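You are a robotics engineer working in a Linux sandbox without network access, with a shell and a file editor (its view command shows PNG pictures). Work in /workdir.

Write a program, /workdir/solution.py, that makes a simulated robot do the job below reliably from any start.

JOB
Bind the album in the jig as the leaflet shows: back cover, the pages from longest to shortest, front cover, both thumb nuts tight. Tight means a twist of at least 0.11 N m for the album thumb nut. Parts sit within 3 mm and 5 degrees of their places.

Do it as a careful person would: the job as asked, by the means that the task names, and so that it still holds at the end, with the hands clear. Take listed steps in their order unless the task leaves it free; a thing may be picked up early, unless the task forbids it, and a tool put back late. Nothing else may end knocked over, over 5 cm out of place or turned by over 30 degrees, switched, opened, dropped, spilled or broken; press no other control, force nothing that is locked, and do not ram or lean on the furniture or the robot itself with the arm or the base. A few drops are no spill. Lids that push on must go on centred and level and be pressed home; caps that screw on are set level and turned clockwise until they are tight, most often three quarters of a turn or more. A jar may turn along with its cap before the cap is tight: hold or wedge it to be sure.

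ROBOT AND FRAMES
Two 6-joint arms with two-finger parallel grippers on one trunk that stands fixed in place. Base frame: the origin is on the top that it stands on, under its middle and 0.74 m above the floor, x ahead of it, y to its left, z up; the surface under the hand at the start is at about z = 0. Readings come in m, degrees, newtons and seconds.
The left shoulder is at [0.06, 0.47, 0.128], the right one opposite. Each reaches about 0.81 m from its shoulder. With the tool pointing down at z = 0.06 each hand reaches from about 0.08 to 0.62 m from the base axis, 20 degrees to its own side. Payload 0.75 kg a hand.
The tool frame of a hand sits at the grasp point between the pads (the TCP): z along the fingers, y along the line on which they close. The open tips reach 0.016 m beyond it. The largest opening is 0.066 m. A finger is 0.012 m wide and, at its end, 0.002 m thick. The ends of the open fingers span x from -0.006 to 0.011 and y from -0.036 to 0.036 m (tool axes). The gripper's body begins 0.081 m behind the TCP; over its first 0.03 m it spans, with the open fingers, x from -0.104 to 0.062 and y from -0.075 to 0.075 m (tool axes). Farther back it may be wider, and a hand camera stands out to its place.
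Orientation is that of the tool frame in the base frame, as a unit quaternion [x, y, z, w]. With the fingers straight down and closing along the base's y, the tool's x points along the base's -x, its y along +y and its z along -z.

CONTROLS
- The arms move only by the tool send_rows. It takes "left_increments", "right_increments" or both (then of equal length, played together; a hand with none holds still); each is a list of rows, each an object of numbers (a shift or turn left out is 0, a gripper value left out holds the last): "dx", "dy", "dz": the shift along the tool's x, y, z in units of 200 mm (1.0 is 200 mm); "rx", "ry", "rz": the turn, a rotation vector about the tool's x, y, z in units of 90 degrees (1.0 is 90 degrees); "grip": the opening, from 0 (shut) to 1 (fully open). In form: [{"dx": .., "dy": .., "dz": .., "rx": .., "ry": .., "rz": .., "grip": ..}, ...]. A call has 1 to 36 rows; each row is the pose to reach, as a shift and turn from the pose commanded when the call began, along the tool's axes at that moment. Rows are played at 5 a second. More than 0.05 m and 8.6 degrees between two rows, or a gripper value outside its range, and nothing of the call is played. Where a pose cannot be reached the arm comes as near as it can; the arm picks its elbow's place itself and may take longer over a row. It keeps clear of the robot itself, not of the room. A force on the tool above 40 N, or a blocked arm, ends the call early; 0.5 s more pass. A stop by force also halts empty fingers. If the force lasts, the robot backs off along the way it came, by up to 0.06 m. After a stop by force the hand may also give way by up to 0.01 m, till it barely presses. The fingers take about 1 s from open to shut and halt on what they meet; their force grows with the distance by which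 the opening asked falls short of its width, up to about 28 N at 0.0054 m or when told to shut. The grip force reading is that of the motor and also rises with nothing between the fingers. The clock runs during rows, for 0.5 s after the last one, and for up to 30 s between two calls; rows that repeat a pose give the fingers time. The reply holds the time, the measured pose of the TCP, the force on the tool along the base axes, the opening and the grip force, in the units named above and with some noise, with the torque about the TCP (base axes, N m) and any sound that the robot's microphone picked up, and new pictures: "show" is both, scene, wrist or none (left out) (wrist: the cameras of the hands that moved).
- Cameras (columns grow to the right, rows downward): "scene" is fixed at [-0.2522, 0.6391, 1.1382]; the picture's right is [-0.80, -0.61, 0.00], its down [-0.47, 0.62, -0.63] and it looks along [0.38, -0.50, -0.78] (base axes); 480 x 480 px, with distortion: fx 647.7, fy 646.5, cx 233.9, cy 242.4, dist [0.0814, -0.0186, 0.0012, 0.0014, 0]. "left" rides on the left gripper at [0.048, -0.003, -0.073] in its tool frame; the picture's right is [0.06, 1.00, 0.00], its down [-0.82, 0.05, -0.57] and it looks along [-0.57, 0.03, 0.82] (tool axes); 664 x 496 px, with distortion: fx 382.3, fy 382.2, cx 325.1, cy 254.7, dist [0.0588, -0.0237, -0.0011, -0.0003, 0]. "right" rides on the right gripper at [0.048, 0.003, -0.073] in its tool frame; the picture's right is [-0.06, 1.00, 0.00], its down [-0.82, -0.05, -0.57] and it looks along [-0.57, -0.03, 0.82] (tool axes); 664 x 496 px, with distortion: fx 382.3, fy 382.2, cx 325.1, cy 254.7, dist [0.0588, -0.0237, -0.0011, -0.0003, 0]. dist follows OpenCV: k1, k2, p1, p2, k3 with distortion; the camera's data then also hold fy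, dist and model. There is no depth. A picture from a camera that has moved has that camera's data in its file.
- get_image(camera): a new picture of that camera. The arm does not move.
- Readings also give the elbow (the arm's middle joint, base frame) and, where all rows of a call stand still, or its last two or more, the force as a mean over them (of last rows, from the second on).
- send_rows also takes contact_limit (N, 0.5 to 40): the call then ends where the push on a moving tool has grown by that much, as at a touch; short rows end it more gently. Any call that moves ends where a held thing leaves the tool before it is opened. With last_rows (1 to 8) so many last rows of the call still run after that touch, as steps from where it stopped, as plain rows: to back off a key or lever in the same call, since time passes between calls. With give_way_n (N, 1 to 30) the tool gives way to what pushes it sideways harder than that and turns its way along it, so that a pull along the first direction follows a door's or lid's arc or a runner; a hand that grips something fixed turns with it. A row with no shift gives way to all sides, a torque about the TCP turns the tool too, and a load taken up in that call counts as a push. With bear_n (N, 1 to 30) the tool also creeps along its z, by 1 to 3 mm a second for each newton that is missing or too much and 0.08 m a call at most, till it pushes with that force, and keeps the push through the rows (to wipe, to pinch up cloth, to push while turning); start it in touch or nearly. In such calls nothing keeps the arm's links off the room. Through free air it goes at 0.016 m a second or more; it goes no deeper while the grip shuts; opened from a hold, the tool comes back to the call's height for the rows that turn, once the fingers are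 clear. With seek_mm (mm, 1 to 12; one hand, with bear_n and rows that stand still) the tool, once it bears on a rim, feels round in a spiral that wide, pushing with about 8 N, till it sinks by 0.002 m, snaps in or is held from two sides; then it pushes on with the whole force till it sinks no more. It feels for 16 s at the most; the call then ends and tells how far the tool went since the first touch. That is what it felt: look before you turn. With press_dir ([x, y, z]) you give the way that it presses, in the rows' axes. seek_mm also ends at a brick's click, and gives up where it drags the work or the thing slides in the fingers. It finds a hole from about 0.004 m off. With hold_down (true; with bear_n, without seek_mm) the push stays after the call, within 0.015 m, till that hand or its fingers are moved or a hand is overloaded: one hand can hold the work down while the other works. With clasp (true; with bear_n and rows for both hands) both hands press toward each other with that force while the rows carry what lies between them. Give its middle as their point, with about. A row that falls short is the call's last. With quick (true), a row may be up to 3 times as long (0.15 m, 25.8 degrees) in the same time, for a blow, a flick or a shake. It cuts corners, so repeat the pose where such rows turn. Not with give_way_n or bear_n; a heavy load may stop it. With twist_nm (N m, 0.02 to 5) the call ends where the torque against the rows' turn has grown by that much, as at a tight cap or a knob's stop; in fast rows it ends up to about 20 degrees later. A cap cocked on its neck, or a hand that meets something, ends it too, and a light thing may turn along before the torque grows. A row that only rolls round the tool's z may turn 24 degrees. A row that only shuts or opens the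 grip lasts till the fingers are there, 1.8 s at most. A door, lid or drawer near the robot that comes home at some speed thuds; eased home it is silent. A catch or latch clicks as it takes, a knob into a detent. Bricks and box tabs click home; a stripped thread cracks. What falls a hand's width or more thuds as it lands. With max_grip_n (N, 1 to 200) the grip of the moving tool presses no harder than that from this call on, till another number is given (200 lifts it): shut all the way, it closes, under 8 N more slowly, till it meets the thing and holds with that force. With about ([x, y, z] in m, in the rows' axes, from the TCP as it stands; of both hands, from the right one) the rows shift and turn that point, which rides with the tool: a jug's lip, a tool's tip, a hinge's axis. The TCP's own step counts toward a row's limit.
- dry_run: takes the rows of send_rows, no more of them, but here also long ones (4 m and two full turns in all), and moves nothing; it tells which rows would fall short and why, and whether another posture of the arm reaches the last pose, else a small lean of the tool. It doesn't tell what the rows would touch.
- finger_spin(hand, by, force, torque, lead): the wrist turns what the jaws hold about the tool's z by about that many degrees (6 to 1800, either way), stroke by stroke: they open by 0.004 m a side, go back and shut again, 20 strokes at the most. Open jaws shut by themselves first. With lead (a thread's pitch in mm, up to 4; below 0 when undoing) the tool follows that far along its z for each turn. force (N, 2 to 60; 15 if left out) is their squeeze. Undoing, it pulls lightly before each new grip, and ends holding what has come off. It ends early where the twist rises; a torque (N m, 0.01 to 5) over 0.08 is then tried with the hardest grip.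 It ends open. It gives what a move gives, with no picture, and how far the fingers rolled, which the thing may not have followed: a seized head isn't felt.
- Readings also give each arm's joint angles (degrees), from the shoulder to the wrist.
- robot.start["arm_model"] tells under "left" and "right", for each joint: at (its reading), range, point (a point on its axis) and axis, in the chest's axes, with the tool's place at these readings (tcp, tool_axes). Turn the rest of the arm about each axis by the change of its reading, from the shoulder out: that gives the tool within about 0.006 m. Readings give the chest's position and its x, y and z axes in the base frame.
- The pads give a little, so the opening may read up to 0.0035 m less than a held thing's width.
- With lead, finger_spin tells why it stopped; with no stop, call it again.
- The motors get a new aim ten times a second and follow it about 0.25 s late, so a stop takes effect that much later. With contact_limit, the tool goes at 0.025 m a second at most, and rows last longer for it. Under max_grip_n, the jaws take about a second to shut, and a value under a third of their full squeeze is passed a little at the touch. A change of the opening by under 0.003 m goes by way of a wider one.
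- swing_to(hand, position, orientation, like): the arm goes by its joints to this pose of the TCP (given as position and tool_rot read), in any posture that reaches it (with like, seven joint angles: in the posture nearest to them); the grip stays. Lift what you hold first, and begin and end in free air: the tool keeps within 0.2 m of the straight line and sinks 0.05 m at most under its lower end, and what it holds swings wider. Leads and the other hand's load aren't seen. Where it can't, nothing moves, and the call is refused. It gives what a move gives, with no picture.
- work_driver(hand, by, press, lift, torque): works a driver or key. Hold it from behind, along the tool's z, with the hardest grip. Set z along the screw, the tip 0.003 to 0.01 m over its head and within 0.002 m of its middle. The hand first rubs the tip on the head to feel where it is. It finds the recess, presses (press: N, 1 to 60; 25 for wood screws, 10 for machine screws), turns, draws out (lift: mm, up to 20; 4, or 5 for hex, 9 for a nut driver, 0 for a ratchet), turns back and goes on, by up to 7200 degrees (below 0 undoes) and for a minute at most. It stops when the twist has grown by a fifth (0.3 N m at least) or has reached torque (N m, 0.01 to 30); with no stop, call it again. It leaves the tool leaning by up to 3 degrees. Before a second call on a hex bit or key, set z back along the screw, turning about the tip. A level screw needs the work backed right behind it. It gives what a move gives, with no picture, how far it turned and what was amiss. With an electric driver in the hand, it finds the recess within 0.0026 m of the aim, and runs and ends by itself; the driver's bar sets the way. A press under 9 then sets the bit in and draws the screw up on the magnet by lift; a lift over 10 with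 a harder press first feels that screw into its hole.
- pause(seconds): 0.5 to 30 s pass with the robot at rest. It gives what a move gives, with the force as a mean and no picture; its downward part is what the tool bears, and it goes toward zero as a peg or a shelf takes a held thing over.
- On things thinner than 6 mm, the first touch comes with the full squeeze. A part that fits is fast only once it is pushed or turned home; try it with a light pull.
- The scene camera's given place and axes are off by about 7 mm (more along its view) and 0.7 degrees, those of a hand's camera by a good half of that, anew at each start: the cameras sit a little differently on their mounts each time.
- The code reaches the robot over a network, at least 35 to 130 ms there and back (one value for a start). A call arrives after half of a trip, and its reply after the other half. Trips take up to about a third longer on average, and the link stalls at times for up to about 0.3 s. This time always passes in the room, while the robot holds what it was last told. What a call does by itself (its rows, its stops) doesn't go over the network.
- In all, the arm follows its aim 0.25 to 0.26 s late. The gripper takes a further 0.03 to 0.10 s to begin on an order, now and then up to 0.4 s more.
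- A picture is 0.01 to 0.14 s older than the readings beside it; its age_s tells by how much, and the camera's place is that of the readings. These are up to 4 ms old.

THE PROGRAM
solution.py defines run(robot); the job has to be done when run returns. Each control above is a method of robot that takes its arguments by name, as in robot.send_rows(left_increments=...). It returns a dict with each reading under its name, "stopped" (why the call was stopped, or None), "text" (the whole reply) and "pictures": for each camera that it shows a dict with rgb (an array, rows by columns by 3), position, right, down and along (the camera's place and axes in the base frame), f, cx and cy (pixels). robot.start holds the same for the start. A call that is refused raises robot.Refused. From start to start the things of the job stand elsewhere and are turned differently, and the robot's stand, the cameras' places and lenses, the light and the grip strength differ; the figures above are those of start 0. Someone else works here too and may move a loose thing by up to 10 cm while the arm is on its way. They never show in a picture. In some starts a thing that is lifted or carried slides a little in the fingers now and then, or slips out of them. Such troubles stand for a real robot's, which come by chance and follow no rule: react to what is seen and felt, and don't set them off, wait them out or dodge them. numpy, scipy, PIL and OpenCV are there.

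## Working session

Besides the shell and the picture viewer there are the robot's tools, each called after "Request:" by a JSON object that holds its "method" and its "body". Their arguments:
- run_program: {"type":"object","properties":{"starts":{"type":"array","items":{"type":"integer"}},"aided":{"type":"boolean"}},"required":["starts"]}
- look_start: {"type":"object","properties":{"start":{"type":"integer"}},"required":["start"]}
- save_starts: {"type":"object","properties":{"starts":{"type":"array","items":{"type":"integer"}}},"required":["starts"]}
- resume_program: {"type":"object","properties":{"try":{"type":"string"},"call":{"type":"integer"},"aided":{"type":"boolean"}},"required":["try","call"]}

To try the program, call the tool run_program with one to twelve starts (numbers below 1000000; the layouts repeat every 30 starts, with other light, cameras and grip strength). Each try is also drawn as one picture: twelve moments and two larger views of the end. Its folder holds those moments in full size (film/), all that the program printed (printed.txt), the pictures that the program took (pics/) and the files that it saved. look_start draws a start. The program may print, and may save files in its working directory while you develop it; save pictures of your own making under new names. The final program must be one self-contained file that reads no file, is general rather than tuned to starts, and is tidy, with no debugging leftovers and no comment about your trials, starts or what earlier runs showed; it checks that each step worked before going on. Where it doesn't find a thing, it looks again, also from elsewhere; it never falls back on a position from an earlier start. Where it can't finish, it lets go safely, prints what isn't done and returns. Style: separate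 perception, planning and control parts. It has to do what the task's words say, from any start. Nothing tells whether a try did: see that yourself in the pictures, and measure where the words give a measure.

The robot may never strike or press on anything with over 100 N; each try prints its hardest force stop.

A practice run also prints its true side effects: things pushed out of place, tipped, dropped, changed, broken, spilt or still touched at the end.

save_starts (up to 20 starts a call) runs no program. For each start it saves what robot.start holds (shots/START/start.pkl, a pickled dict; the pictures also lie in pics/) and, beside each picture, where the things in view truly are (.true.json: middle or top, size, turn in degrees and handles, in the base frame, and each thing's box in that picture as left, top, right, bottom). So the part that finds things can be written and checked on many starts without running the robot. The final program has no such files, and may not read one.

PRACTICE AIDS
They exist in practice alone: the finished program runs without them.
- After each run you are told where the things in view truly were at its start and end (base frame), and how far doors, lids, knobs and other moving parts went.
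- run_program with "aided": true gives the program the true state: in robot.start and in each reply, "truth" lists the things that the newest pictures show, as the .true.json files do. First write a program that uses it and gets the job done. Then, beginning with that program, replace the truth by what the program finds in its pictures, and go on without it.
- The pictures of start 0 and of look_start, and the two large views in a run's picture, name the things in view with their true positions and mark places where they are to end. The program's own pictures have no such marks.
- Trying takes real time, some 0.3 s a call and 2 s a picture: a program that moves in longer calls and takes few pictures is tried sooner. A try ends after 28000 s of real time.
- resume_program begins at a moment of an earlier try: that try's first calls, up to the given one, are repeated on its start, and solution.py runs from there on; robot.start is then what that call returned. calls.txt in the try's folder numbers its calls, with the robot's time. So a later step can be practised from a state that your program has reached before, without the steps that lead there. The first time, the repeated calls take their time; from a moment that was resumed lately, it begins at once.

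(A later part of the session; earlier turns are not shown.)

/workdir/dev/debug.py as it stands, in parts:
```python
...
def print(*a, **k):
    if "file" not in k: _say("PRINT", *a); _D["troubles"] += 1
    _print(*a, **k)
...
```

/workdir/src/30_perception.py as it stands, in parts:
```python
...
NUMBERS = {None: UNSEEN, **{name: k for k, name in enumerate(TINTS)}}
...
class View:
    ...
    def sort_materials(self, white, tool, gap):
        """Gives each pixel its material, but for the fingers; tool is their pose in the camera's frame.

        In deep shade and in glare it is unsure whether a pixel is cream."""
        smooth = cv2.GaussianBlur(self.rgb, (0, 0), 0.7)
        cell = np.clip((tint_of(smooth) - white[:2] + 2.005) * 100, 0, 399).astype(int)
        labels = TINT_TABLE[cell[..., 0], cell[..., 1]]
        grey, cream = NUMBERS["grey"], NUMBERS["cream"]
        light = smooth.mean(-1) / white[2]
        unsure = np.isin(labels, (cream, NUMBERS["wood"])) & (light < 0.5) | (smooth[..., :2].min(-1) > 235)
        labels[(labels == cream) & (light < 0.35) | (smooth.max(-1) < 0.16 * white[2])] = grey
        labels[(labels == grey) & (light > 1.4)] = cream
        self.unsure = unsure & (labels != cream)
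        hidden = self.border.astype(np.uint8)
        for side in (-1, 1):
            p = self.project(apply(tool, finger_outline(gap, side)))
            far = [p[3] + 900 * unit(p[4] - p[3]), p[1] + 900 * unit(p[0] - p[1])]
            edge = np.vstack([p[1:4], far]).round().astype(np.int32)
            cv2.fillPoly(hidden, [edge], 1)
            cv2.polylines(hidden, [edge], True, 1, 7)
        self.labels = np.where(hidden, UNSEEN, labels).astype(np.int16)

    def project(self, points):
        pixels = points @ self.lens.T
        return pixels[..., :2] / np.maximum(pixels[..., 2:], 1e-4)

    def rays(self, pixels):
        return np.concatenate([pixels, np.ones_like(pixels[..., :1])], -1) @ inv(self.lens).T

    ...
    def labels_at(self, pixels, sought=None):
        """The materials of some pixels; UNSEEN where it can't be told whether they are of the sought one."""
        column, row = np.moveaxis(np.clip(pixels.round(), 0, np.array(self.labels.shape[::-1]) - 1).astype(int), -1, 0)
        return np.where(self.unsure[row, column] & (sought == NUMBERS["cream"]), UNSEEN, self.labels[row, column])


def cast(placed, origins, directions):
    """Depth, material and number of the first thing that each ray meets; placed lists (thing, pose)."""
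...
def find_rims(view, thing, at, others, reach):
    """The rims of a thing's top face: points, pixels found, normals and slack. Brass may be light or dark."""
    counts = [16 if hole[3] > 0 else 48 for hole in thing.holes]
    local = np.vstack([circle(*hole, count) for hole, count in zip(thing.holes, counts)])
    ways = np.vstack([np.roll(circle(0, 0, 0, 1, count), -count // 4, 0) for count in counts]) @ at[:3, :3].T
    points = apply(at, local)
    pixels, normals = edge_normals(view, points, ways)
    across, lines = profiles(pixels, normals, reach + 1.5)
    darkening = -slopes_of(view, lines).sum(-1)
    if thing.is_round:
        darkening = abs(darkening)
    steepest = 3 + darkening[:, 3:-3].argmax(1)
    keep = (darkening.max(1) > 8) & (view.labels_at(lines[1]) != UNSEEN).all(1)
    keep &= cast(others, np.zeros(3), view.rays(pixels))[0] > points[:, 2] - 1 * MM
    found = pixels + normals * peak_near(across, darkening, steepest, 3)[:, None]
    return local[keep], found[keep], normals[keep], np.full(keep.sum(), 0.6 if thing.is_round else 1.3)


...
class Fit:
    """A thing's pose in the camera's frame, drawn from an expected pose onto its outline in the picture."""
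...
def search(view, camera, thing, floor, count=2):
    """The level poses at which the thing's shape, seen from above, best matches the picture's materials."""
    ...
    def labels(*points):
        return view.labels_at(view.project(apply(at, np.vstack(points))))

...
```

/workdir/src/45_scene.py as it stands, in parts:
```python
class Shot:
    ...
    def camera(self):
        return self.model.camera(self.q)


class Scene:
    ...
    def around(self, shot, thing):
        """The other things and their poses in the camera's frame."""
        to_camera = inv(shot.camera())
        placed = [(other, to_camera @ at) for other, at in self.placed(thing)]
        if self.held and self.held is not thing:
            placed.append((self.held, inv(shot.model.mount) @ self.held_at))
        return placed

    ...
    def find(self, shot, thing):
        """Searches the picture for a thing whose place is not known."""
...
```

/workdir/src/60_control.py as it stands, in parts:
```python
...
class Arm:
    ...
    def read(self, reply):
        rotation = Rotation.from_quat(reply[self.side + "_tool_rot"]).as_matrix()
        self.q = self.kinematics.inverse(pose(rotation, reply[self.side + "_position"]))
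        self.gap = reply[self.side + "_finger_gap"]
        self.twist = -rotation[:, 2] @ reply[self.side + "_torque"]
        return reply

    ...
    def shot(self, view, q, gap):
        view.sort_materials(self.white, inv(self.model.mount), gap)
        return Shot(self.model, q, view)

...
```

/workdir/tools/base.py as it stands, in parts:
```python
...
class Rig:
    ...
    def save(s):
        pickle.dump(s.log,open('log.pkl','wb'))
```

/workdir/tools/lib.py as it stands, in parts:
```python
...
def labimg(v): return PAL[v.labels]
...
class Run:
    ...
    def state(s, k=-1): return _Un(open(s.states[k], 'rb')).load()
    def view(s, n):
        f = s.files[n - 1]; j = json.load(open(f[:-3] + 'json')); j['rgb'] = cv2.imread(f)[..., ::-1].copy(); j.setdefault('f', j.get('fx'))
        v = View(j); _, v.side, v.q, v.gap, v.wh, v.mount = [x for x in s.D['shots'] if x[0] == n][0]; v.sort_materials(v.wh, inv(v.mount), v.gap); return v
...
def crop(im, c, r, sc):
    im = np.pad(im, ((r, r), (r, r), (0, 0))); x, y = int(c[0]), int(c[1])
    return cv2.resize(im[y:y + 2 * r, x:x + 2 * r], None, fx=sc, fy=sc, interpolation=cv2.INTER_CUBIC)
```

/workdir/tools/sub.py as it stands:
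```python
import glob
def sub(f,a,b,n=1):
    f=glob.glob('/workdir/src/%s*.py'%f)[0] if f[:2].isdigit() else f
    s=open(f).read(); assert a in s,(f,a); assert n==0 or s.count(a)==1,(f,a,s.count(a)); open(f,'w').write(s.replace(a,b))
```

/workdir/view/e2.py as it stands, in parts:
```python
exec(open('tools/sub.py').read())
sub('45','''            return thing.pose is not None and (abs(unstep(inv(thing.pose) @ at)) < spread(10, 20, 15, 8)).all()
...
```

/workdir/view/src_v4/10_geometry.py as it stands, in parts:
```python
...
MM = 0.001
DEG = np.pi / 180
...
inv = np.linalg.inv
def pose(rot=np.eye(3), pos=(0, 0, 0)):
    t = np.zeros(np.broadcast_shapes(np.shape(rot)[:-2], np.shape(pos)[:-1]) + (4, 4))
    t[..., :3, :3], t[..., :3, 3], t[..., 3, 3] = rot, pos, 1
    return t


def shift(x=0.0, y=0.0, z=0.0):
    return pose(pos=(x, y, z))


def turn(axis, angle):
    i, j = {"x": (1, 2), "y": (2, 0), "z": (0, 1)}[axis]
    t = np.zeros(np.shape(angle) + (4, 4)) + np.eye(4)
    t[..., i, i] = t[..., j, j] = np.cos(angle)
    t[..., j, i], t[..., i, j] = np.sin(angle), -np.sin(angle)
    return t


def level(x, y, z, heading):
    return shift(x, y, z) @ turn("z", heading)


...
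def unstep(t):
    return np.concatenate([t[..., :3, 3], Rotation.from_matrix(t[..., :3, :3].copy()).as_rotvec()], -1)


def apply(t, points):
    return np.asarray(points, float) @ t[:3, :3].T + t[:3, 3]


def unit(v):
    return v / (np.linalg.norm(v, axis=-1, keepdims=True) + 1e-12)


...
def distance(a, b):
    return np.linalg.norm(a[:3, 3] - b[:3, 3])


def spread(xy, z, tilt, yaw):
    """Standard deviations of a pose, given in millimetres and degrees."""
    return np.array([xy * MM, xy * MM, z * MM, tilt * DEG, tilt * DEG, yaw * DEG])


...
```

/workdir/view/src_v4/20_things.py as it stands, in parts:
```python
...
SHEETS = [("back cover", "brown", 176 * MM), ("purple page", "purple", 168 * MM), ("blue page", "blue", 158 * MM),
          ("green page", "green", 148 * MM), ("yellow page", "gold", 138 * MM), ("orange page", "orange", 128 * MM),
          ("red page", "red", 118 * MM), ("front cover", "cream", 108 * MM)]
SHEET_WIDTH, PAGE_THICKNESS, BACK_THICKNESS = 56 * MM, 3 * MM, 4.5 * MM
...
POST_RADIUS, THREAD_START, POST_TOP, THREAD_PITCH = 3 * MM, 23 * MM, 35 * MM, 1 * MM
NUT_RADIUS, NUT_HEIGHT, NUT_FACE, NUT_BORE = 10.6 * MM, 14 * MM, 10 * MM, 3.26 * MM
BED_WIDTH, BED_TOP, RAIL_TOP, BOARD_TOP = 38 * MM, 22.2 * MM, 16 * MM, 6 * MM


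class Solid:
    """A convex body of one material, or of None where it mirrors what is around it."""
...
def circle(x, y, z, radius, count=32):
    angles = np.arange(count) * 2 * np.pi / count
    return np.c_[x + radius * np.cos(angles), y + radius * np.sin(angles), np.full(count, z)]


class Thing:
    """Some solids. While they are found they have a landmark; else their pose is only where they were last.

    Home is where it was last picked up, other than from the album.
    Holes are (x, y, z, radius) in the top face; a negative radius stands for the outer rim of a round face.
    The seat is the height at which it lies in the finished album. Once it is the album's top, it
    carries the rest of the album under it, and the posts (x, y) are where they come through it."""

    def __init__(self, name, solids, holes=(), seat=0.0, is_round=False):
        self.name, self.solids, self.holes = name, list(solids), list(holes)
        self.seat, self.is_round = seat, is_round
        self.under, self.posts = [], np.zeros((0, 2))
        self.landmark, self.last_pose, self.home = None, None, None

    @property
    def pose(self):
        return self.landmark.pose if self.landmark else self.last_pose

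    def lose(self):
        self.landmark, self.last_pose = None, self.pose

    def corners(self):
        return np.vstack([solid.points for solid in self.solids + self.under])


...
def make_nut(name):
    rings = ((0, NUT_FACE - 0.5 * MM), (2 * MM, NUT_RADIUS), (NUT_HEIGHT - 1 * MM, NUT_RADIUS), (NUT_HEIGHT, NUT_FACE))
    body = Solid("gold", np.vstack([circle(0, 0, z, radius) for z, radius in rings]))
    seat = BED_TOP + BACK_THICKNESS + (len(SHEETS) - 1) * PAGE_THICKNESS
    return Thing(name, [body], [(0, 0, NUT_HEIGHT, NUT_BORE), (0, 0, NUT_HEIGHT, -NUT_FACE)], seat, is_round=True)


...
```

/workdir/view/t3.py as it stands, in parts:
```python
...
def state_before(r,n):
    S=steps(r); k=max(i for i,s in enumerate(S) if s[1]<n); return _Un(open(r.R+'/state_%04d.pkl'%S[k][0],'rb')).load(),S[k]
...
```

View /workdir/view/m.png

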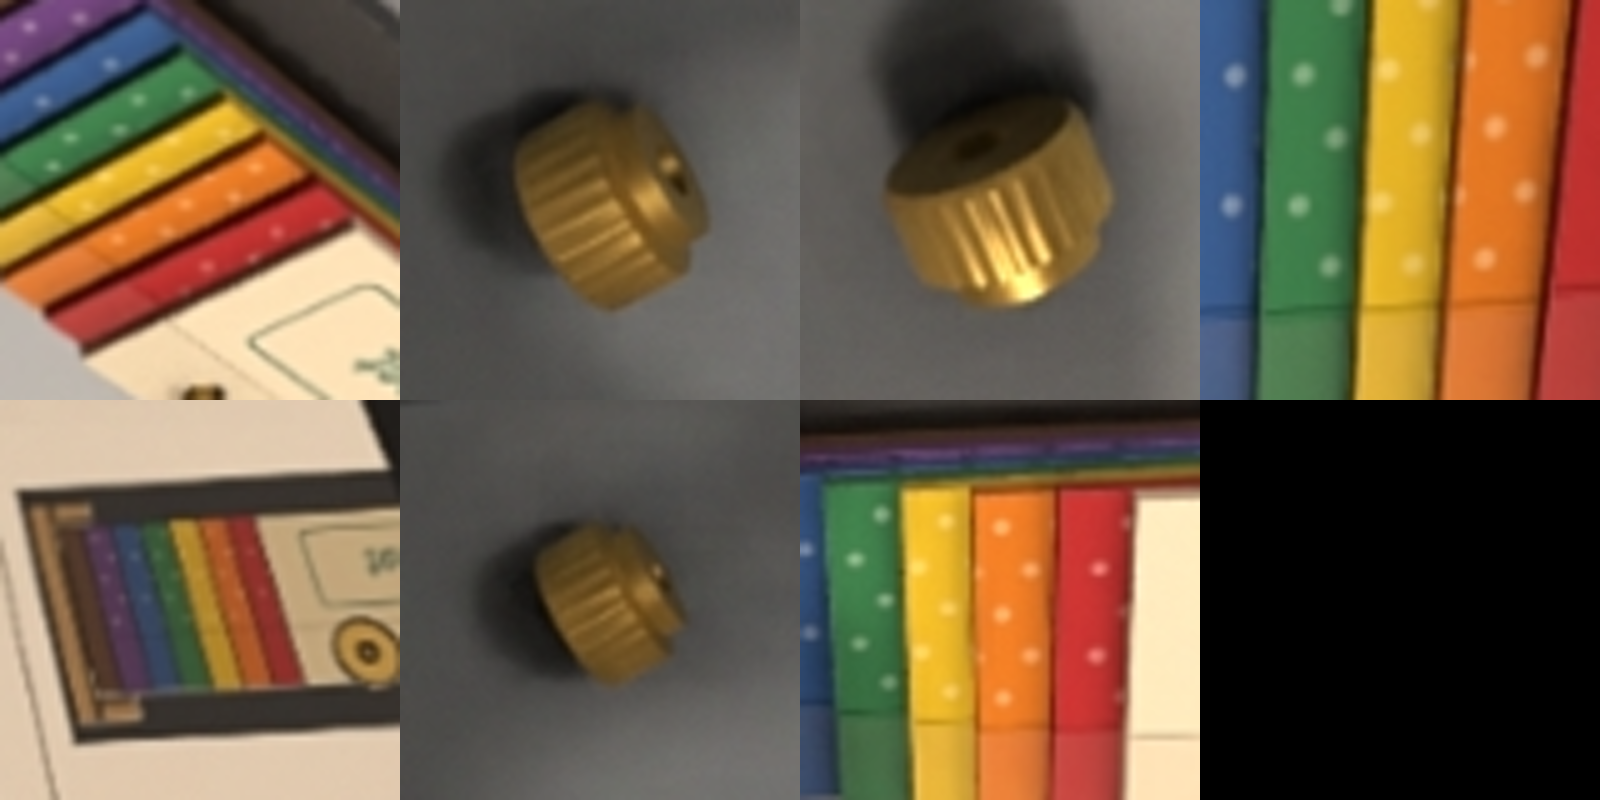

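```bash
cd /workdir && cat > view/t5.py <<'E'
exec(open('view/t3.py').read().split("if __name__")[0])
r=Run('033_start81')
b=r.state(-1); sc=b.scene; nut=sc.nuts[1]; P=nut.pose.copy(); nut.lose(); ims=[]
for n in list(range(1,6))+list(range(104,124)):
    sh=r.shot(n,b); cam=sh.camera(); at=inv(cam)@P; px=sh.view.project(at[:3,3]+at[:3,2]*7*MM)
    if not (20<px[0]<644 and 20<px[1]<476) or sh.view.labels_at(px[None])[0]<0: continue
    s=[(round(float(s),2),round(distance(p,P)/MM)) for s,p in search(sh.view,cam,nut,BOARD_TOP,4)]
    f=Fit(sh.view,nut,at,spread(6,3,1,1),sc.around(sh,nut),(20,12,6,3,2))
    print(n,'dist %.0f'%(np.linalg.norm(at[:3,3])/MM),s,'%.2f %d/%d'%(f.share,f.count,f.in_view),unstep(inv(at)@f.at)/U)
    ims+=[crop(sh.view.rgb.astype(np.uint8),px,40,3),crop(labimg(sh.view),px,40,3)]
save('view/m.png',ims,6,1)
E
python3 view/t5.py; grep -c "find.*False" runs/033_*/log.txt; grep "find.*nut.*\[" runs/033_*/log.txt | cut -c1-150
```

```text
1 dist 307 [] 0.78 75/32 [ 0.22 -0.8   1.13  0.31  0.15  0.  ]
2 dist 326 [(0.76, 3)] 0.45 22/24 [ 1.46 -3.73 -0.48 -0.06  0.05 -0.  ]
104 dist 452 [] 0.69 55/40 [ 1.66 -1.54 -2.51  0.38 -0.05 -0.  ]
105 dist 436 [] 0.64 57/40 [ 1.11 -2.16 -1.83  0.26 -0.09  0.  ]
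123 dist 272 [(0.89, 2)] 0.85 82/32 [-0.09 -0.01  0.18 -0.05  0.14 -0.01]
runs/033_start71/log.txt:13
runs/033_start72/log.txt:5
runs/033_start73/log.txt:6
runs/033_start74/log.txt:6
runs/033_start75/log.txt:5
runs/033_start76/log.txt:5
runs/033_start77/log.txt:7
runs/033_start80/log.txt:6
runs/033_start81/log.txt:157
runs/033_start82/log.txt:3
runs/033_start83/log.txt:9
runs/033_start84/log.txt:8
runs/033_start71/log.txt:[ 67.2 c32 p10]   find first thumb nut pic 1 [ 275.23 -294.12    7.94    0.7     0.  ]
runs/033_start71/log.txt:[ 67.2 c32 p10]   find second thumb nut pic 7 [264.5  145.02   8.46  -0.88   0.  ]
runs/033_start72/log.txt:[ 67.7 c32 p10]   find first thumb nut pic 1 [ 191.8  -235.82   10.65    0.12    0.  ]
runs/033_start72/log.txt:[ 67.7 c32 p10]   find second thumb nut pic 6 [196.48 198.41   6.83  -0.15   0.  ]
runs/033_start73/log.txt:[ 68.7 c32 p10]   find first thumb nut pic 2 [ 214.23 -222.26   13.25   -1.15    0.  ]
runs/033_start73/log.txt:[ 68.7 c32 p10]   find second thumb nut pic 6 [217.39 170.32   6.72  -0.86   0.  ]
runs/033_start74/log.txt:[ 67.3 c32 p10]   find first thumb nut pic 2 [ 161.11 -250.71    6.79   -0.93    0.  ]
runs/033_start74/log.txt:[ 67.3 c32 p10]   find second thumb nut pic 6 [191.87 215.52   5.93   0.46   0.  ]
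runs/033_start75/log.txt:[ 67.9 c32 p10]   find first thumb nut pic 1 [ 229.52 -283.04    9.95    0.15    0.  ]
runs/033_start75/log.txt:[ 67.9 c32 p10]   find second thumb nut pic 6 [212.45 157.66   6.81  -0.92   0.  ]
runs/033_start75/log.txt:[865.8 c600 p99]   find second thumb nut pic 99 [258.44 107.43   7.35   1.01   0.  ]
runs/033_start76/log.txt:[ 67.7 c32 p10]   find first thumb nut pic 1 [ 229.69 -240.52   11.68    0.33    0.  ]
runs/033_start76/log.txt:[ 67.7 c32 p10]   find second thumb nut pic 6 [203.57 216.94   6.99  -0.79   0.  ]
runs/033_start77/log.txt:[ 67.8 c32 p10]   find first thumb nut pic 2 [ 178.55 -242.      7.48   -0.03    0.  ]
runs/033_start77/log.txt:[ 67.8 c32 p10]   find second thumb nut pic 6 [183.26 194.96   7.57   0.78   0.  ]
runs/033_start77/log.txt:[667.3 c409 p78]   find first thumb nut pic 78 [ 202.   -317.78    6.25    0.47    0.  ]
runs/033_start80/log.txt:[ 69.5 c32 p10]   find first thumb nut pic 2 [ 182.57 -220.71    7.15    0.19    0.  ]
runs/033_start80/log.txt:[ 69.5 c32 p10]   find second thumb nut pic 6 [168.87 218.69   9.29   0.68   0.  ]
runs/033_start81/log.txt:[672.5 c419 p83]   find first thumb nut pic 83 [193.61 130.21   4.93   0.8    0.  ]
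runs/033_start81/log.txt:[1046.2 c663 p123]   find second thumb nut pic 123 [ 207.61 -292.22    7.86   -0.38    0.  ]
runs/033_start82/log.txt:[ 67.7 c32 p10]   find first thumb nut pic 2 [ 154.35 -274.32    9.45    1.34    0.  ]
runs/033_start82/log.txt:[ 67.7 c32 p10]   find second thumb nut pic 3 [130.95 137.49  11.16  -0.53   0.  ]
runs/033_start83/log.txt:[ 67.9 c32 p10]   find first thumb nut pic 4 [ 252.21 -272.81    5.94    0.76    0.  ]
runs/033_start83/log.txt:[ 67.9 c32 p10]   find second thumb nut pic 7 [238.35 204.23   9.45  -1.78   0.  ]
runs/033_start84/log.txt:[ 70.0 c32 p10]   find first thumb nut pic 4 [ 150.36 -179.61    7.72   -0.07    0.  ]
runs/033_start84/log.txt:[ 70.0 c32 p10]   find second thumb nut pic 6 [174.3  184.62   5.76   0.17   0.  ]
```

View /workdir/view/m.png

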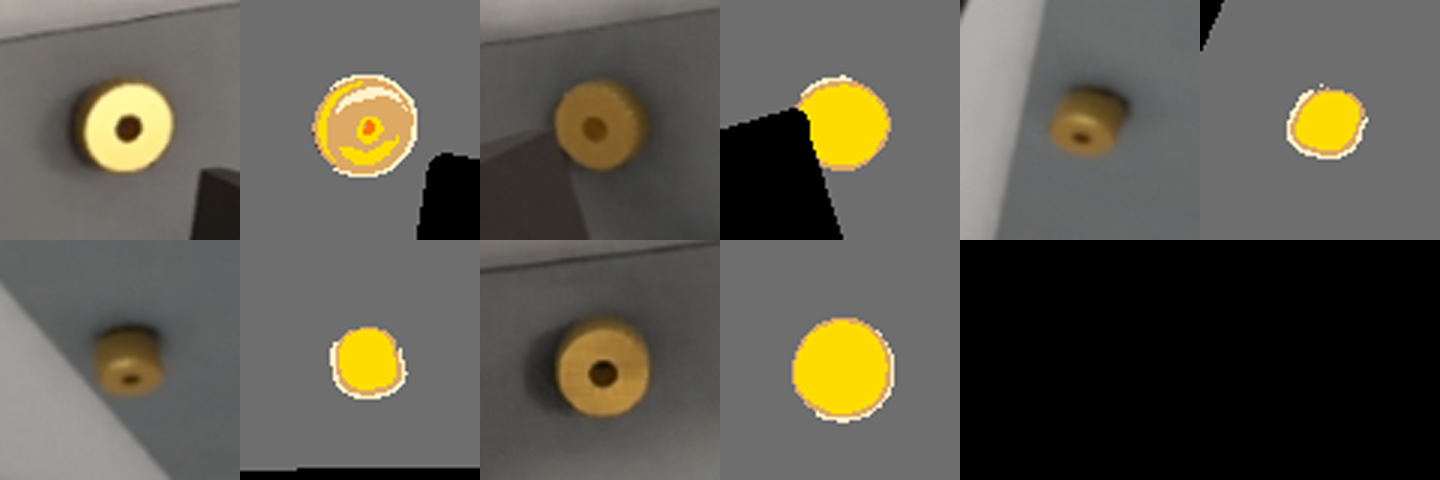

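```bash
cd /workdir && ctx(){ n=$(grep -n "PRINT" runs/033_start$1/log.txt | head -1 | cut -d: -f1); echo "=== $1"; sed -n "$((n-$2)),$((n+$3))p" runs/033_start$1/log.txt | cut -c1-165; }; ctx 75 14 6; ctx 76 8 22; ctx 82 20 2; ctx 84 20 3
```

```text
=== 75
[849.0 c587 p98]     fit second thumb nut 0.98 97/48 d [0.24 0.47 0.21 0.31 0.03 0.03] sd [0.32 0.21 0.42 0.53 0.57 3.  ]
[849.0 c587 p98]   noticed [('front cover', array([329.85, -44.05,  44.69, -91.1 ,   0.  ]))] misfits [4.01 1.  ]
[850.6 c588 p98]   move l to [212.95 158.39  51.51 116.11  10.  ] err [ 0.52 -1.89  2.03 -0.05 -0.1   0.47] F [0.3, -0.6, 2.9]
[851.8 c589 p98]   move l to [212.95 158.39  46.87 116.11  10.  ] err [ 0.39  0.91 -0.13 -0.02 -0.17 -0.67] F [0.6, -1.4, 2.8]
[851.8 c589 p98]   lowered, left -0.1
[852.9 c590 p98]   move l to [212.95 158.39  40.44 116.11  10.  ] err [ 0.86 -0.51  0.87  0.08 -0.16  0.02] F [-0.5, -1.4, 2.5]
[854.1 c591 p98]   move l to [212.95 158.39  34.59 116.11  10.  ] err [ 0.56 -0.41  0.73  0.16  0.11  0.39] F [0.0, -1.9, 2.4]
[855.1 c592 p98]   move l to [212.95 158.39  31.6  116.11  10.  ] err [ 0.56 -0.1   1.1   0.4   0.09  0.03] F [0.1, -0.2, 3.0]
[856.1 c593 p98]   move l to [212.95 158.39  27.87 116.11  10.  ] err [ 0.86  1.15  0.07 -0.18 -0.15 -0.57] F [0.6, -0.9, 2.7]
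[856.1 c593 p98]   lowered, left 0.1
[857.9 c594 p98]   opening l 0 -> 0.0 17.0
[859.3 c595 p98]   opening l 35 -> 0.0351 0.1
[861.9 c596 p98]   move l to [213.43 159.74 115.   116.69   9.99] err [-1.89  0.19 -1.46 -0.09  0.12  0.57] F [1.0, 0.7, -4.8]
[863.3 c597 p98]   opening l 66 -> 0.0663 0.0
[863.3 c597 p98] PRINT the fingers did not close on the second thumb nut
[864.7 c598 p98]   move l to [188.01 211.57 170.   116.32   0.  ] err [-0.95  2.16 -3.24 -0.31 -0.2   0.26] F [-0.6, -0.9, -4.4]
[865.8 c600 p99]   find second thumb nut pic 99 [258.44 107.43   7.35   1.01   0.  ]
[865.8 c600 p99] STEP second thumb nut
[869.4 c601 p99]   move l to [345.3  -28.29 115.   120.85  10.  ] err [ 0.13  0.05  1.88 -0.09  0.37  0.07] F [-7.7, 12.5, -2.3]
[870.4 c603 p100]   posts [ 0.09  0.01  0.23 -0.65]
[870.4 c603 p100]     fit front cover 1.00 99/100 d [-0.1  -0.   -0.27  0.07 -0.15  0.09] sd [0.09 0.04 0.31 0.81 0.23 0.1 ]
=== 76
[992.9 c701 p111]   on post [306.39  29.56  47.87 -68.27   0.  ] height 0.2 in hand [ 1.12 -0.25 23.25] off post [ 0.82 -1.09 -9.34]
[994.8 c702 p111]   opening l 0 -> 0.0208 32.3
[995.7 c703 p111]   follow 1 q6 137.9 twist 0.059 None [ 305.98   29.25   70.63 -100.18    0.08] F [-0.1, 1.0, 1.5] gap 0.0203
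[996.5 c704 p111]   follow 1 q6 123.0 twist 0.280 None [ 305.24   28.08   70.75 -114.91    0.42] F [-3.2, 2.7, -0.8] gap 0.0202
[997.3 c705 p111]   follow 1 q6 108.1 twist 0.150 None [ 303.57   26.97   70.85 -130.14    0.39] F [-1.3, -1.1, 1.2] gap 0.0194
[998.0 c706 p111]   follow 1 q6 93.0 twist 0.109 None [ 301.7    26.01   70.84 -145.49    0.3 ] F [-3.6, 1.4, 2.6] gap 0.0176
[999.3 c707 p111] send_rows {'quick': True} STOPPED stopped in row 1 (left hand): the held thing left the tool; the commanded pose is now the measured one
[999.3 c707 p111]    TEXT ['stopped in row 1 (left hand): the held thing left the tool; the commanded pose is now the measured one']
[999.3 c707 p111] PRINT the left arm stopped: stopped in row 1 (left hand): the held thing left the tool; the commanded pose is now the measured one
[1000.8 c708 p111]   opening l 35 -> 0.0352 0.0
[1002.6 c709 p111]   move l to [ 300.52   25.32  115.   -160.4     0.42] err [-0.46  2.31 -0.6  -0.34 -0.06  0.04] F [1.0, -2.1, -4.1]
[1004.0 c710 p111]   opening l 66 -> 0.066 0.1
[1004.0 c710 p111] STEP second thumb nut
[1007.6 c711 p111]   move l to [305.54  31.15 101.71 -85.81   0.  ] err [ 0.02 -1.51 -5.07 -0.05 -0.27  0.19] F [1.2, -2.9, 1.4]
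[1009.0 c712 p111]   opening l 35 -> 0.035 0.0
[1010.2 c713 p111]   follow 3 q6 102.9 twist 0.061 None [ 306.17   30.59   95.83 -135.15    0.6 ] F [-0.8, -0.9, -2.1] gap 0.035
[1011.5 c714 p111]   follow 3 q6 52.9 twist 0.069 None [306.75  30.43  95.53 174.87   0.54] F [1.7, -3.8, -0.7] gap 0.035
[1012.7 c715 p111]   follow 3 q6 2.9 twist 0.047 None [306.91  30.11  95.74 124.75   0.58] F [1.6, -3.4, -0.4] gap 0.035
[1013.9 c716 p111]   follow 3 q6 -47.0 twist 0.081 None [306.4   29.9   95.92  74.89   0.38] F [-2.3, 4.5, -2.4] gap 0.035
[1015.1 c717 p111]   follow 3 q6 -97.0 twist 0.041 None [306.99  28.62  96.05  24.92   0.44] F [2.8, -4.6, 0.4] gap 0.035
[1018.0 c718 p111]   follow 12 q6 151.7 twist -0.061 None [305.67  30.74  96.24 -86.32   0.44] F [2.8, -3.8, 0.1] gap 0.035
[1019.1 c720 p112]   posts [-0.41 -0.19  0.29 -0.53]
[1019.1 c720 p112]     fit front cover 0.99 82/83 d [-0.43  0.5  -0.28 -0.09 -0.06  0.03] sd [0.35 0.04 0.28 0.62 0.41 0.15]
[1019.1 c720 p112]     fit second thumb nut 0.97 96/40 d [-1.13  0.58 -0.61  0.3   0.51  0.16] sd [0.25 0.16 0.34 0.61 0.55 2.98]
[1019.1 c720 p112]   noticed [('front cover', array([286.67,   0.34,  44.7 , -90.24,   0.02])), ('second thumb nut', array([306.48,  30.62,  47.41, -63.42,   0.  ]))
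[1019.1 c720 p112]   on post [306.48  30.62  47.41 -63.42   0.  ] height -0.3 in hand [ 0.54 -0.86 48.83] off post [ 0.88 -0.05 -9.79]
[1020.9 c721 p112]   move l to [306.44  31.12  89.47 -85.72   0.  ] err [-0.29 -1.08  2.31  0.25  0.08  0.11] F [3.7, -6.2, 0.7]
[1022.1 c722 p112]   move l to [306.44  31.12  86.49 -85.72   0.  ] err [-0.38 -0.77 -0.11 -0.08  0.22 -0.06] F [-0.1, -0.2, 3.1]
[1023.1 c723 p112]   move l to [306.44  31.12  81.14 -85.72   0.  ] err [-0.08  0.24  0.11  0.01 -0.02 -0.06] F [-0.7, 2.2, 0.8]
[1024.1 c724 p112]   move l to [306.44  31.12  75.91 -85.72   0.  ] err [ 0.03  0.75  0.54  0.01 -0.02 -0.07] F [-0.8, -1.4, 3.0]
[1024.1 c724 p112]   lowered, left 0.5
=== 82
[829.2 c582 p98]   album [220.12 -67.93  44.81 -32.     0.5 ]
[830.9 c583 p98]   move l to [205.27 -35.56 109.75 106.04   0.  ] err [ 1.19 -2.32  1.42  0.35  0.07 -0.15] F [3.6, -14.6, 0.9]
[831.9 c584 p98]   move l to [205.27 -35.56 106.03 106.04   0.  ] err [ 0.57  0.01  1.14  0.35  0.06 -0.38] F [5.0, -14.8, 0.5]
[832.9 c585 p98]   move l to [205.27 -35.56 101.46 106.04   0.  ] err [ 0.66 -0.37  1.4   0.37 -0.09 -0.11] F [3.0, -13.0, -0.1]
[833.9 c586 p98]   move l to [205.27 -35.56  99.31 106.04   0.  ] err [ 0.75 -0.36  2.35  0.4  -0.25 -0.11] F [3.0, -13.3, 0.7]
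[835.4 c587 p98]   move l to [205.27 -35.56  95.75 106.04   0.  ] err [ 0.32  1.17 -3.08  0.38 -0.09 -0.08] F [0.7, -4.0, 3.5]
[835.4 c587 p98]   lowered, left -3.1
[836.5 c589 p99]     fit second thumb nut 0.90 57/22 d [-0.11 -0.02  0.03 -0.1   0.34  0.02] sd [0.36 0.14 0.42 0.6  0.55 2.  ]
[836.5 c589 p99]   held True [  1.11  -0.05 -25.52   0.21  -1.54  -0.1 ]
[837.7 c590 p99]   move l to [205.32 -35.66  89.72 106.04   0.  ] err [ 0.66 -0.02 -1.95  0.38 -0.09 -0.07] F [-0.8, 2.0, 0.2]
[837.7 c590 p99]   lowered, left -1.9
[838.7 c591 p99]   move l to [205.32 -35.66  85.14 106.04   0.  ] err [-1.24 -0.01  1.42  0.84  0.13 -0.07] F [-2.5, 7.2, -1.1]
[839.7 c592 p99]   move l to [205.32 -35.66  84.23 106.04   0.  ] err [ 0.75 -0.9  -0.66  0.33 -0.34 -0.05] F [0.1, -3.5, 1.9]
[840.7 c593 p99]   move l to [205.32 -35.66  81.45 106.04   0.  ] err [ 0.65  0.3   0.64  0.43  0.16 -0.06] F [-0.7, 0.1, 2.2]
[841.6 c594 p99]   move l to [205.32 -35.66  79.66 106.04   0.  ] err [ 1.95  0.4   1.26 -0.05  0.1  -0.05] F [-0.2, 2.6, 3.7]
[842.6 c595 p99]   move l to [205.32 -35.66  79.07 106.04   0.  ] err [ 1.95  0.2   1.84  0.04  0.03 -0.05] F [1.4, -2.3, 5.2]
[843.6 c596 p99]   move l to [205.32 -35.66  79.07 106.04   0.  ] err [ 1.95 -0.1   1.75 -0.12  0.01 -0.21] F [2.4, -3.4, 7.2]
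[843.6 c596 p99]   lowered, left 3.6
[844.7 c598 p100]     fit second thumb nut 0.95 63/22 d [ 0.19 -0.08 -0.18 -0.25 -0.32  0.03] sd [0.36 0.15 0.43 0.63 0.56 2.  ]
[844.7 c598 p100]   held True [  1.15  -0.08 -25.7   -0.04  -1.22  -0.07]
[844.7 c598 p100] PRINT the second thumb nut has missed its post; lifting it again
[846.5 c599 p100]   move l to [207.27 -35.96 101.   106.25   0.19] err [-3.22 -0.78  0.87 -0.04 -0.42  0.27] F [1.9, -4.9, -2.6]
[847.5 c601 p101]     fit second thumb nut 0.91 53/20 d [-0.31  0.06  0.4   0.24  0.4   0.03] sd [0.37 0.14 0.43 0.59 0.56 2.  ]
=== 84
[199.5 c106 p24]   move r to [220.19  50.29  80.88 170.71   4.16] err [-0.61 -0.63  2.33 -0.39 -0.17 -0.15] F [4.6, 13.3, 0.0]
[201.0 c107 p24]   move r to [220.19  50.29  80.88 170.71   4.16] err [-0.91 -0.84 -2.93  0.18 -0.21 -0.18] F [-3.7, -11.6, -1.5]
[201.0 c107 p24]   lowered, left -2.9
[202.0 c108 p24]   move r to [220.19  50.29  76.45 170.71   4.16] err [-0.95  1.16  0.93 -0.38 -0.05 -0.05] F [-1.2, -4.8, -0.2]
[203.1 c109 p24]   move r to [220.19  50.29  75.88 170.71   4.16] err [-0.91 -0.36 -2.59  0.45  0.11  0.04] F [-3.4, -10.4, -1.5]
[204.3 c110 p24]   move r to [220.19  50.29  95.88 170.71   4.16] err [ 0.31 -0.15  1.74 -0.49 -0.17  0.13] F [-0.3, 1.7, -4.2]
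[205.9 c111 p24]   move r to [220.19  50.29  92.04 170.71   4.16] err [ 0.57  2.34  5.52 -1.06 -0.12  0.15] F [-3.1, -6.1, -0.1]
[207.2 c112 p24]   move r to [220.19  50.29  92.   170.71   4.16] err [-0.77 -1.19 -3.42  0.69  0.2   0.08] F [-2.3, -7.9, -0.9]
[208.3 c113 p24]   move r to [220.19  50.29  84.73 170.71   4.16] err [ 0.21  0.03 -0.    0.11  0.13 -0.03] F [0.7, 4.7, 1.0]
[209.3 c114 p24]   move r to [220.19  50.29  80.88 170.71   4.16] err [ 0.29  0.83  1.54  0.    0.25 -0.03] F [1.6, 3.7, 2.5]
[210.4 c115 p24]   move r to [220.19  50.29  80.88 170.71   4.16] err [ 0.39  0.73  1.24  0.    0.25 -0.04] F [0.9, 3.2, 2.2]
[211.5 c116 p24]   move r to [220.19  50.29  80.88 170.71   4.16] err [ 0.5   0.63  1.04  0.    0.25 -0.04] F [-0.2, 3.2, 2.9]
[211.5 c116 p24]   lowered, left 1.0
[212.5 c117 p24]   move r to [220.19  50.29  78.03 170.71   4.16] err [ 0.4  -0.06  0.07  0.12  0.24 -0.05] F [1.1, 5.2, 1.8]
[213.6 c118 p24]   move r to [220.19  50.29  74.2  170.71   4.16] err [ 0.79 -0.43 -1.65 -0.13  0.04 -0.07] F [1.4, 6.0, 1.5]
[214.6 c119 p24]   move r to [220.19  50.29  69.46 170.71   4.16] err [ 0.48 -0.13  2.69 -0.25  0.05 -0.07] F [-1.8, -4.5, 1.2]
[215.7 c120 p24]   move r to [220.19  50.29  69.27 170.71   4.16] err [ 0.58 -0.13  2.78 -0.13  0.04 -0.07] F [-2.0, -4.8, 0.7]
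[215.7 c120 p24]   lowered, left 5.7
[216.8 c122 p25]     fit purple page 0.98 178/182 d [-0.57 -0.09  0.05  0.63 -0.    0.01] sd [0.21 0.05 0.07 0.3  0.07 0.03]
[216.8 c122 p25]   held True [ 10.2    0.09 -15.63   0.08  -4.12   0.04]
[216.8 c122 p25] PRINT the purple page is caught; lifting it again
[219.1 c123 p25]   move r to [220.98  50.06  96.8  170.79   4.14] err [-0.15 -0.13  3.23 -0.66  0.16  0.22] F [-0.6, 0.2, -4.6]
[220.2 c125 p26]     fit purple page 1.00 181/181 d [ 0.12 -0.01 -0.    0.11  0.02  0.01] sd [0.32 0.05 0.07 0.29 0.09 0.03]
[220.2 c125 p26]   held True [ 10.33   0.13 -15.62   0.2   -4.15   0.04]
```

```bash
cd /workdir && cat > view/t6.py <<'E'
exec(open('view/t3.py').read().split("if __name__")[0])
r=Run('033_start81')
b=r.state(-1); sc=b.scene
def mk(rc,hc,R=10.5,face=10):
    head=Solid("gold",np.vstack([circle(0,0,z*MM,x*MM) for z,x in ((hc,R-0.3),(hc+0.5,R),(13.5,R),(14,face))]))
    col=Solid("gold",np.vstack([circle(0,0,z*MM,rc*MM) for z in (0,hc+0.1)]))
    return Thing('n',[head,col],is_round=True)
shots=[r.shot(n,b) for n in (128,129,130,136)]
ims=[]
for sh in shots:
    best=[]
    for h in range(0,360,30):
        th=mk(7.5,4); at=level(0.215,-0.306,0.0166,h*DEG)@turn('y',np.pi/2)@shift(z=-7*MM)
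        f=Fit(sh.view,th,inv(sh.camera())@at,spread(4,4,10,1),[],(20,12,6,3,2))
        P=sh.camera()@f.at
        best.append((round(f.share,2),f.count,h,apply(P,(0,0,7*MM))/MM,P[:3,2],f))
    best.sort(key=lambda x:-x[0])
    for x in best[:3]: print(x[:5])
    f=best[0][5]; v=sh.view; c=v.project(apply(f.at,(0,0,7*MM))).round(); S=7; R=34
    im=crop(v.rgb.astype(np.uint8),c,R,S).copy()
    for rad,z in ((10.5,4),(10.5,14),(7.5,0),(3.26,0),(3.26,14)):
        for p in (v.project(apply(f.at,circle(0,0,z*MM,rad*MM,40)))-c+R+0.5)*S: cv2.circle(im,tuple(p.round().astype(int)),1,(0,255,255) if z else (255,0,255),-1)
    ims.append(im); print()
save('view/m.png',ims,4,1)
E
python3 view/t6.py
```

```text
(np.float64(0.92), 33, 270, array([ 215.94, -307.25,   15.93]), array([ 0.46, -0.89, -0.03]))
(np.float64(0.92), 33, 300, array([ 215.58, -307.45,   16.79]), array([ 0.47, -0.88, -0.04]))
(np.float64(0.92), 33, 330, array([ 215.36, -307.64,   17.47]), array([ 0.48, -0.87, -0.05]))

(np.float64(0.88), 46, 300, array([ 215.28, -307.55,   17.95]), array([ 0.48, -0.88,  0.02]))
(np.float64(0.88), 46, 330, array([ 215.39, -307.58,   17.72]), array([ 0.49, -0.87,  0.02]))
(np.float64(0.86), 44, 270, array([ 215.29, -307.55,   17.99]), array([ 0.47, -0.88,  0.02]))

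(np.float64(0.92), 46, 330, array([ 215.38, -308.26,   19.99]), array([ 0.48, -0.88, -0.02]))
(np.float64(0.88), 44, 300, array([ 215.38, -308.14,   19.74]), array([ 0.46, -0.89, -0.01]))
(np.float64(0.79), 38, 60, array([ 215.13, -307.96,   15.86]), array([ 0.6 ,  0.7 , -0.39]))

(np.float64(0.97), 29, 300, array([ 215.08, -307.32,   18.28]), array([ 0.46, -0.89, -0.  ]))
(np.float64(0.82), 40, 330, array([ 215.25, -307.44,   17.99]), array([ 0.47, -0.88,  0.02]))
(np.float64(0.77), 37, 210, array([ 217.13, -309.57,   15.95]), array([-0.64,  0.75, -0.17]))
```

View /workdir/view/m.png

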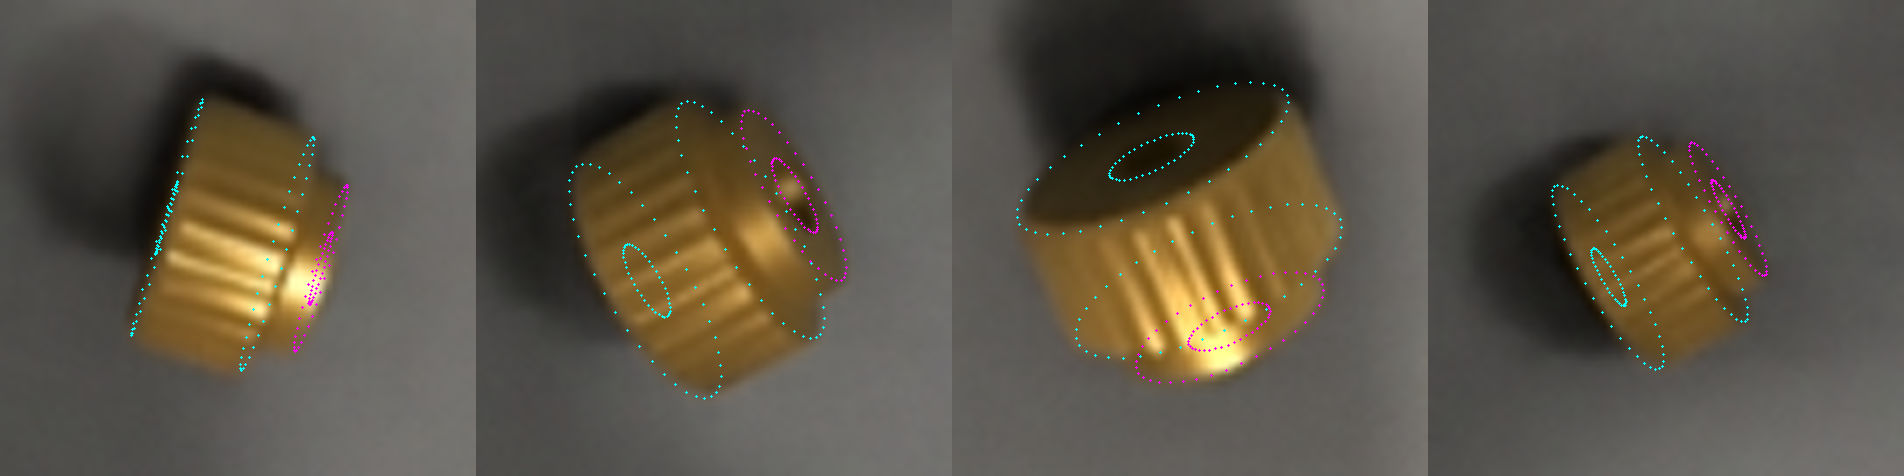

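```bash
cd /workdir && cp -r src view/src_v5 && cat > view/e3.py <<'E'
exec(open('tools/sub.py').read())
sub('20','''NUT_RADIUS, NUT_HEIGHT, NUT_FACE, NUT_BORE = 10.6 * MM, 14 * MM, 10 * MM, 3.26 * MM
''','''NUT_RADIUS, NUT_HEIGHT, NUT_FACE, NUT_BORE = 10.6 * MM, 14 * MM, 10 * MM, 3.26 * MM
COLLAR_RADIUS, COLLAR_HEIGHT = 7.5 * MM, 4 * MM
''')
sub('20','''    rings = ((0, NUT_FACE - 0.5 * MM), (2 * MM, NUT_RADIUS), (NUT_HEIGHT - 1 * MM, NUT_RADIUS), (NUT_HEIGHT, NUT_FACE))
    body = Solid("gold", np.vstack([circle(0, 0, z, radius) for z, radius in rings]))
    seat = BED_TOP + BACK_THICKNESS + (len(SHEETS) - 1) * PAGE_THICKNESS
    return Thing(name, [body], [(0, 0, NUT_HEIGHT, NUT_BORE), (0, 0, NUT_HEIGHT, -NUT_FACE)], seat, is_round=True)
''','''    def brass(*rings):
        return Solid("gold", np.vstack([circle(0, 0, z, radius) for z, radius in rings]))

    head = brass((COLLAR_HEIGHT, NUT_RADIUS), (NUT_HEIGHT - 1 * MM, NUT_RADIUS), (NUT_HEIGHT, NUT_FACE))
    collar = brass((0, COLLAR_RADIUS), (NUT_HEIGHT / 2, COLLAR_RADIUS))
    rims = [(NUT_HEIGHT, NUT_BORE), (NUT_HEIGHT, -NUT_FACE), (0, NUT_BORE), (0, -COLLAR_RADIUS)]
    seat = BED_TOP + BACK_THICKNESS + (len(SHEETS) - 1) * PAGE_THICKNESS
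    return Thing(name, [head, collar], [(0, 0, z, radius) for z, radius in rims], seat, is_round=True)
''')
sub('20','''    Holes are (x, y, z, radius) in the top face; a negative radius stands for the outer rim of a round face.
''','''    Holes are (x, y, z, radius) in its top or underside; a negative radius stands for the rim of a round face.
''')
sub('30','''    """The rims of a thing's top face: points, pixels found, normals and slack. Brass may be light or dark."""
''','''    """The rims that face the camera: points, pixels found, normals and slack. Brass may be light or dark."""
''')
sub('30','''    keep &= cast(others, np.zeros(3), view.rays(pixels))[0] > points[:, 2] - 1 * MM
''','''    keep &= cast(others, np.zeros(3), view.rays(pixels))[0] > points[:, 2] - 1 * MM
    keep &= unit(points) @ at[:3, 2] * np.where(local[:, 2] > 0, -1, 1) > 0.25
''')
sub('30','''        unsure = np.isin(labels, (cream, NUMBERS["wood"])) & (light < 0.5) | (smooth[..., :2].min(-1) > 235)
''','''        glare = smooth[..., :2].min(-1) > 235
        unsure = np.isin(labels, (cream, wood)) & (light < 0.5) | glare
        labels[(labels == wood) & glare] = NUMBERS["gold"]
''')
sub('30','''grey, cream = NUMBERS["grey"], NUMBERS["cream"]''','''grey, cream, wood = NUMBERS["grey"], NUMBERS["cream"], NUMBERS["wood"]''')
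E
python3 view/e3.py; cat > view/t7.py <<'E'
exec(open('view/t3.py').read().split("if __name__")[0])
# old against new nut model on recorded close views
import collections
res=collections.defaultdict(list)
for tag in '71 72 73 74 75 76 77 80 82 83 84'.split():
    r=Run('033_start'+tag); L=open(r.R+'/log.txt').read()
    ons=[(int(m[1]),np.array(m[2].split(),float),float(m[3])) for m in re.finditer(r'p(\d+)\]   on post \[(.*?)\] height (\S+)',L)]
    picks=[int(m[1]) for m in re.finditer(r'p(\d+)\] PICK \w+ thumb',L)]
    for n,p,h in ons[::2]:
        b,S=state_before(r,n); sc=b.scene; nut=b.to_do[0]; sh=r.shot(n,b); at=inv(sh.camera())@level(*p[:3]*MM,0)
        fs=[Fit(sh.view,t,at,spread(4,2,1,3),sc.around(sh,nut)) for t in (nut,make_nut('n'))]
        res['post'].append([x for f in fs for x in (f.share,f.count)]+list(((sh.camera()@fs[1].at)-(sh.camera()@fs[0].at))[:3,3]/MM))
    for n0 in picks:
        b,S=state_before(r,n0+1); sc=b.scene; nut=b.to_do[0]
        for k in (1,2):
            sh=r.shot(n0+k,b); at=inv(sh.camera())@nut.pose
            fs=[Fit(sh.view,t,at,spread(4,2,1,3),sc.around(sh,nut)) for t in (nut,make_nut('n'))]
            if fs[0].share>0.6: res['board%d'%k].append([x for f in fs for x in (f.share,f.count)]+list(((sh.camera()@fs[1].at)-(sh.camera()@fs[0].at))[:3,3]/MM)+[(sh.camera()@f.at)[2,3]/MM for f in fs])
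for k,v in res.items(): v=np.array(v); print(k,len(v),'mean',v.mean(0),'\n   sd',v.std(0),'\n   min',v.min(0))
E
python3 view/t7.py
```

```text
post 126 mean [ 0.92 96.1   0.92 94.25  0.2  -0.06  0.39] 
   sd [0.03 5.7  0.03 5.19 0.2  0.29 0.17] 
   min [ 0.83 82.    0.83 81.   -0.1  -0.66  0.12]
board1 24 mean [ 0.87 87.    0.88 86.67 -0.07 -0.04  0.18  6.89  7.07] 
   sd [ 0.09 11.2   0.08 10.08  0.07  0.14  0.17  0.78  0.71] 
   min [ 0.71 65.    0.73 68.   -0.25 -0.27 -0.14  5.88  6.26]
board2 23 mean [ 0.9  87.35  0.91 86.7  -0.17  0.13  0.38  6.59  6.97] 
   sd [ 0.08 15.64  0.08 15.    0.09  0.3   0.2   0.64  0.68] 
   min [ 0.77 56.    0.77 58.   -0.4  -0.23  0.15  5.72  5.94]
```

```bash
cd /workdir && cat > view/t7.py <<'E'
exec(open('view/t3.py').read().split("if __name__")[0])
cases=[]
for tag in '71 72 73 74 75 76 77 80 82 83 84'.split():
    r=Run('033_start'+tag); L=open(r.R+'/log.txt').read()
    ons=[(int(m[1]),np.array(m[2].split(),float),float(m[3])) for m in re.finditer(r'p(\d+)\]   on post \[(.*?)\] height (\S+)',L)]
    for n,p,h in ons[1::6]:
        b,S=state_before(r,n); sc=b.scene; nut=b.to_do[0]; sh=r.shot(n,b); at=inv(sh.camera())@level(*p[:3]*MM,0); o=sc.around(sh,nut)
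        cases.append((sh,at,o,sh.camera()@Fit(sh.view,nut,at,spread(4,2,1,3),o).at))
for R,F,H in ((10.6,10,4),(10.6,10,3.5),(10.7,10,4),(10.6,10.05,4),(10.7,10.05,4),(10.7,10.05,3.7),(10.6,10.1,3.7)):
    NUT_RADIUS,NUT_FACE,COLLAR_HEIGHT=R*MM,F*MM,H*MM; t=make_nut('n'); v=[]
    for sh,at,o,P in cases:
        f=Fit(sh.view,t,at,spread(4,2,1,3),o); v.append([f.share*100,f.count,*((sh.camera()@f.at)-P)[:3,3]/MM])
    print(R,F,H,np.mean(v,0))
E
python3 view/t7.py
```

```text
10.6 10 4 [91.51 93.67  0.22 -0.06  0.41]
10.6 10 3.5 [91.29 94.09  0.15 -0.03  0.27]
10.7 10 4 [91.08 93.18  0.14 -0.04  0.26]
10.6 10.05 4 [91.66 93.89  0.16 -0.    0.11]
10.7 10.05 4 [91.18 93.36  0.09  0.   -0.02]
10.7 10.05 3.7 [91.4  94.27  0.06  0.01 -0.09]
10.6 10.1 3.7 [91.72 94.62  0.07  0.04 -0.24]
```

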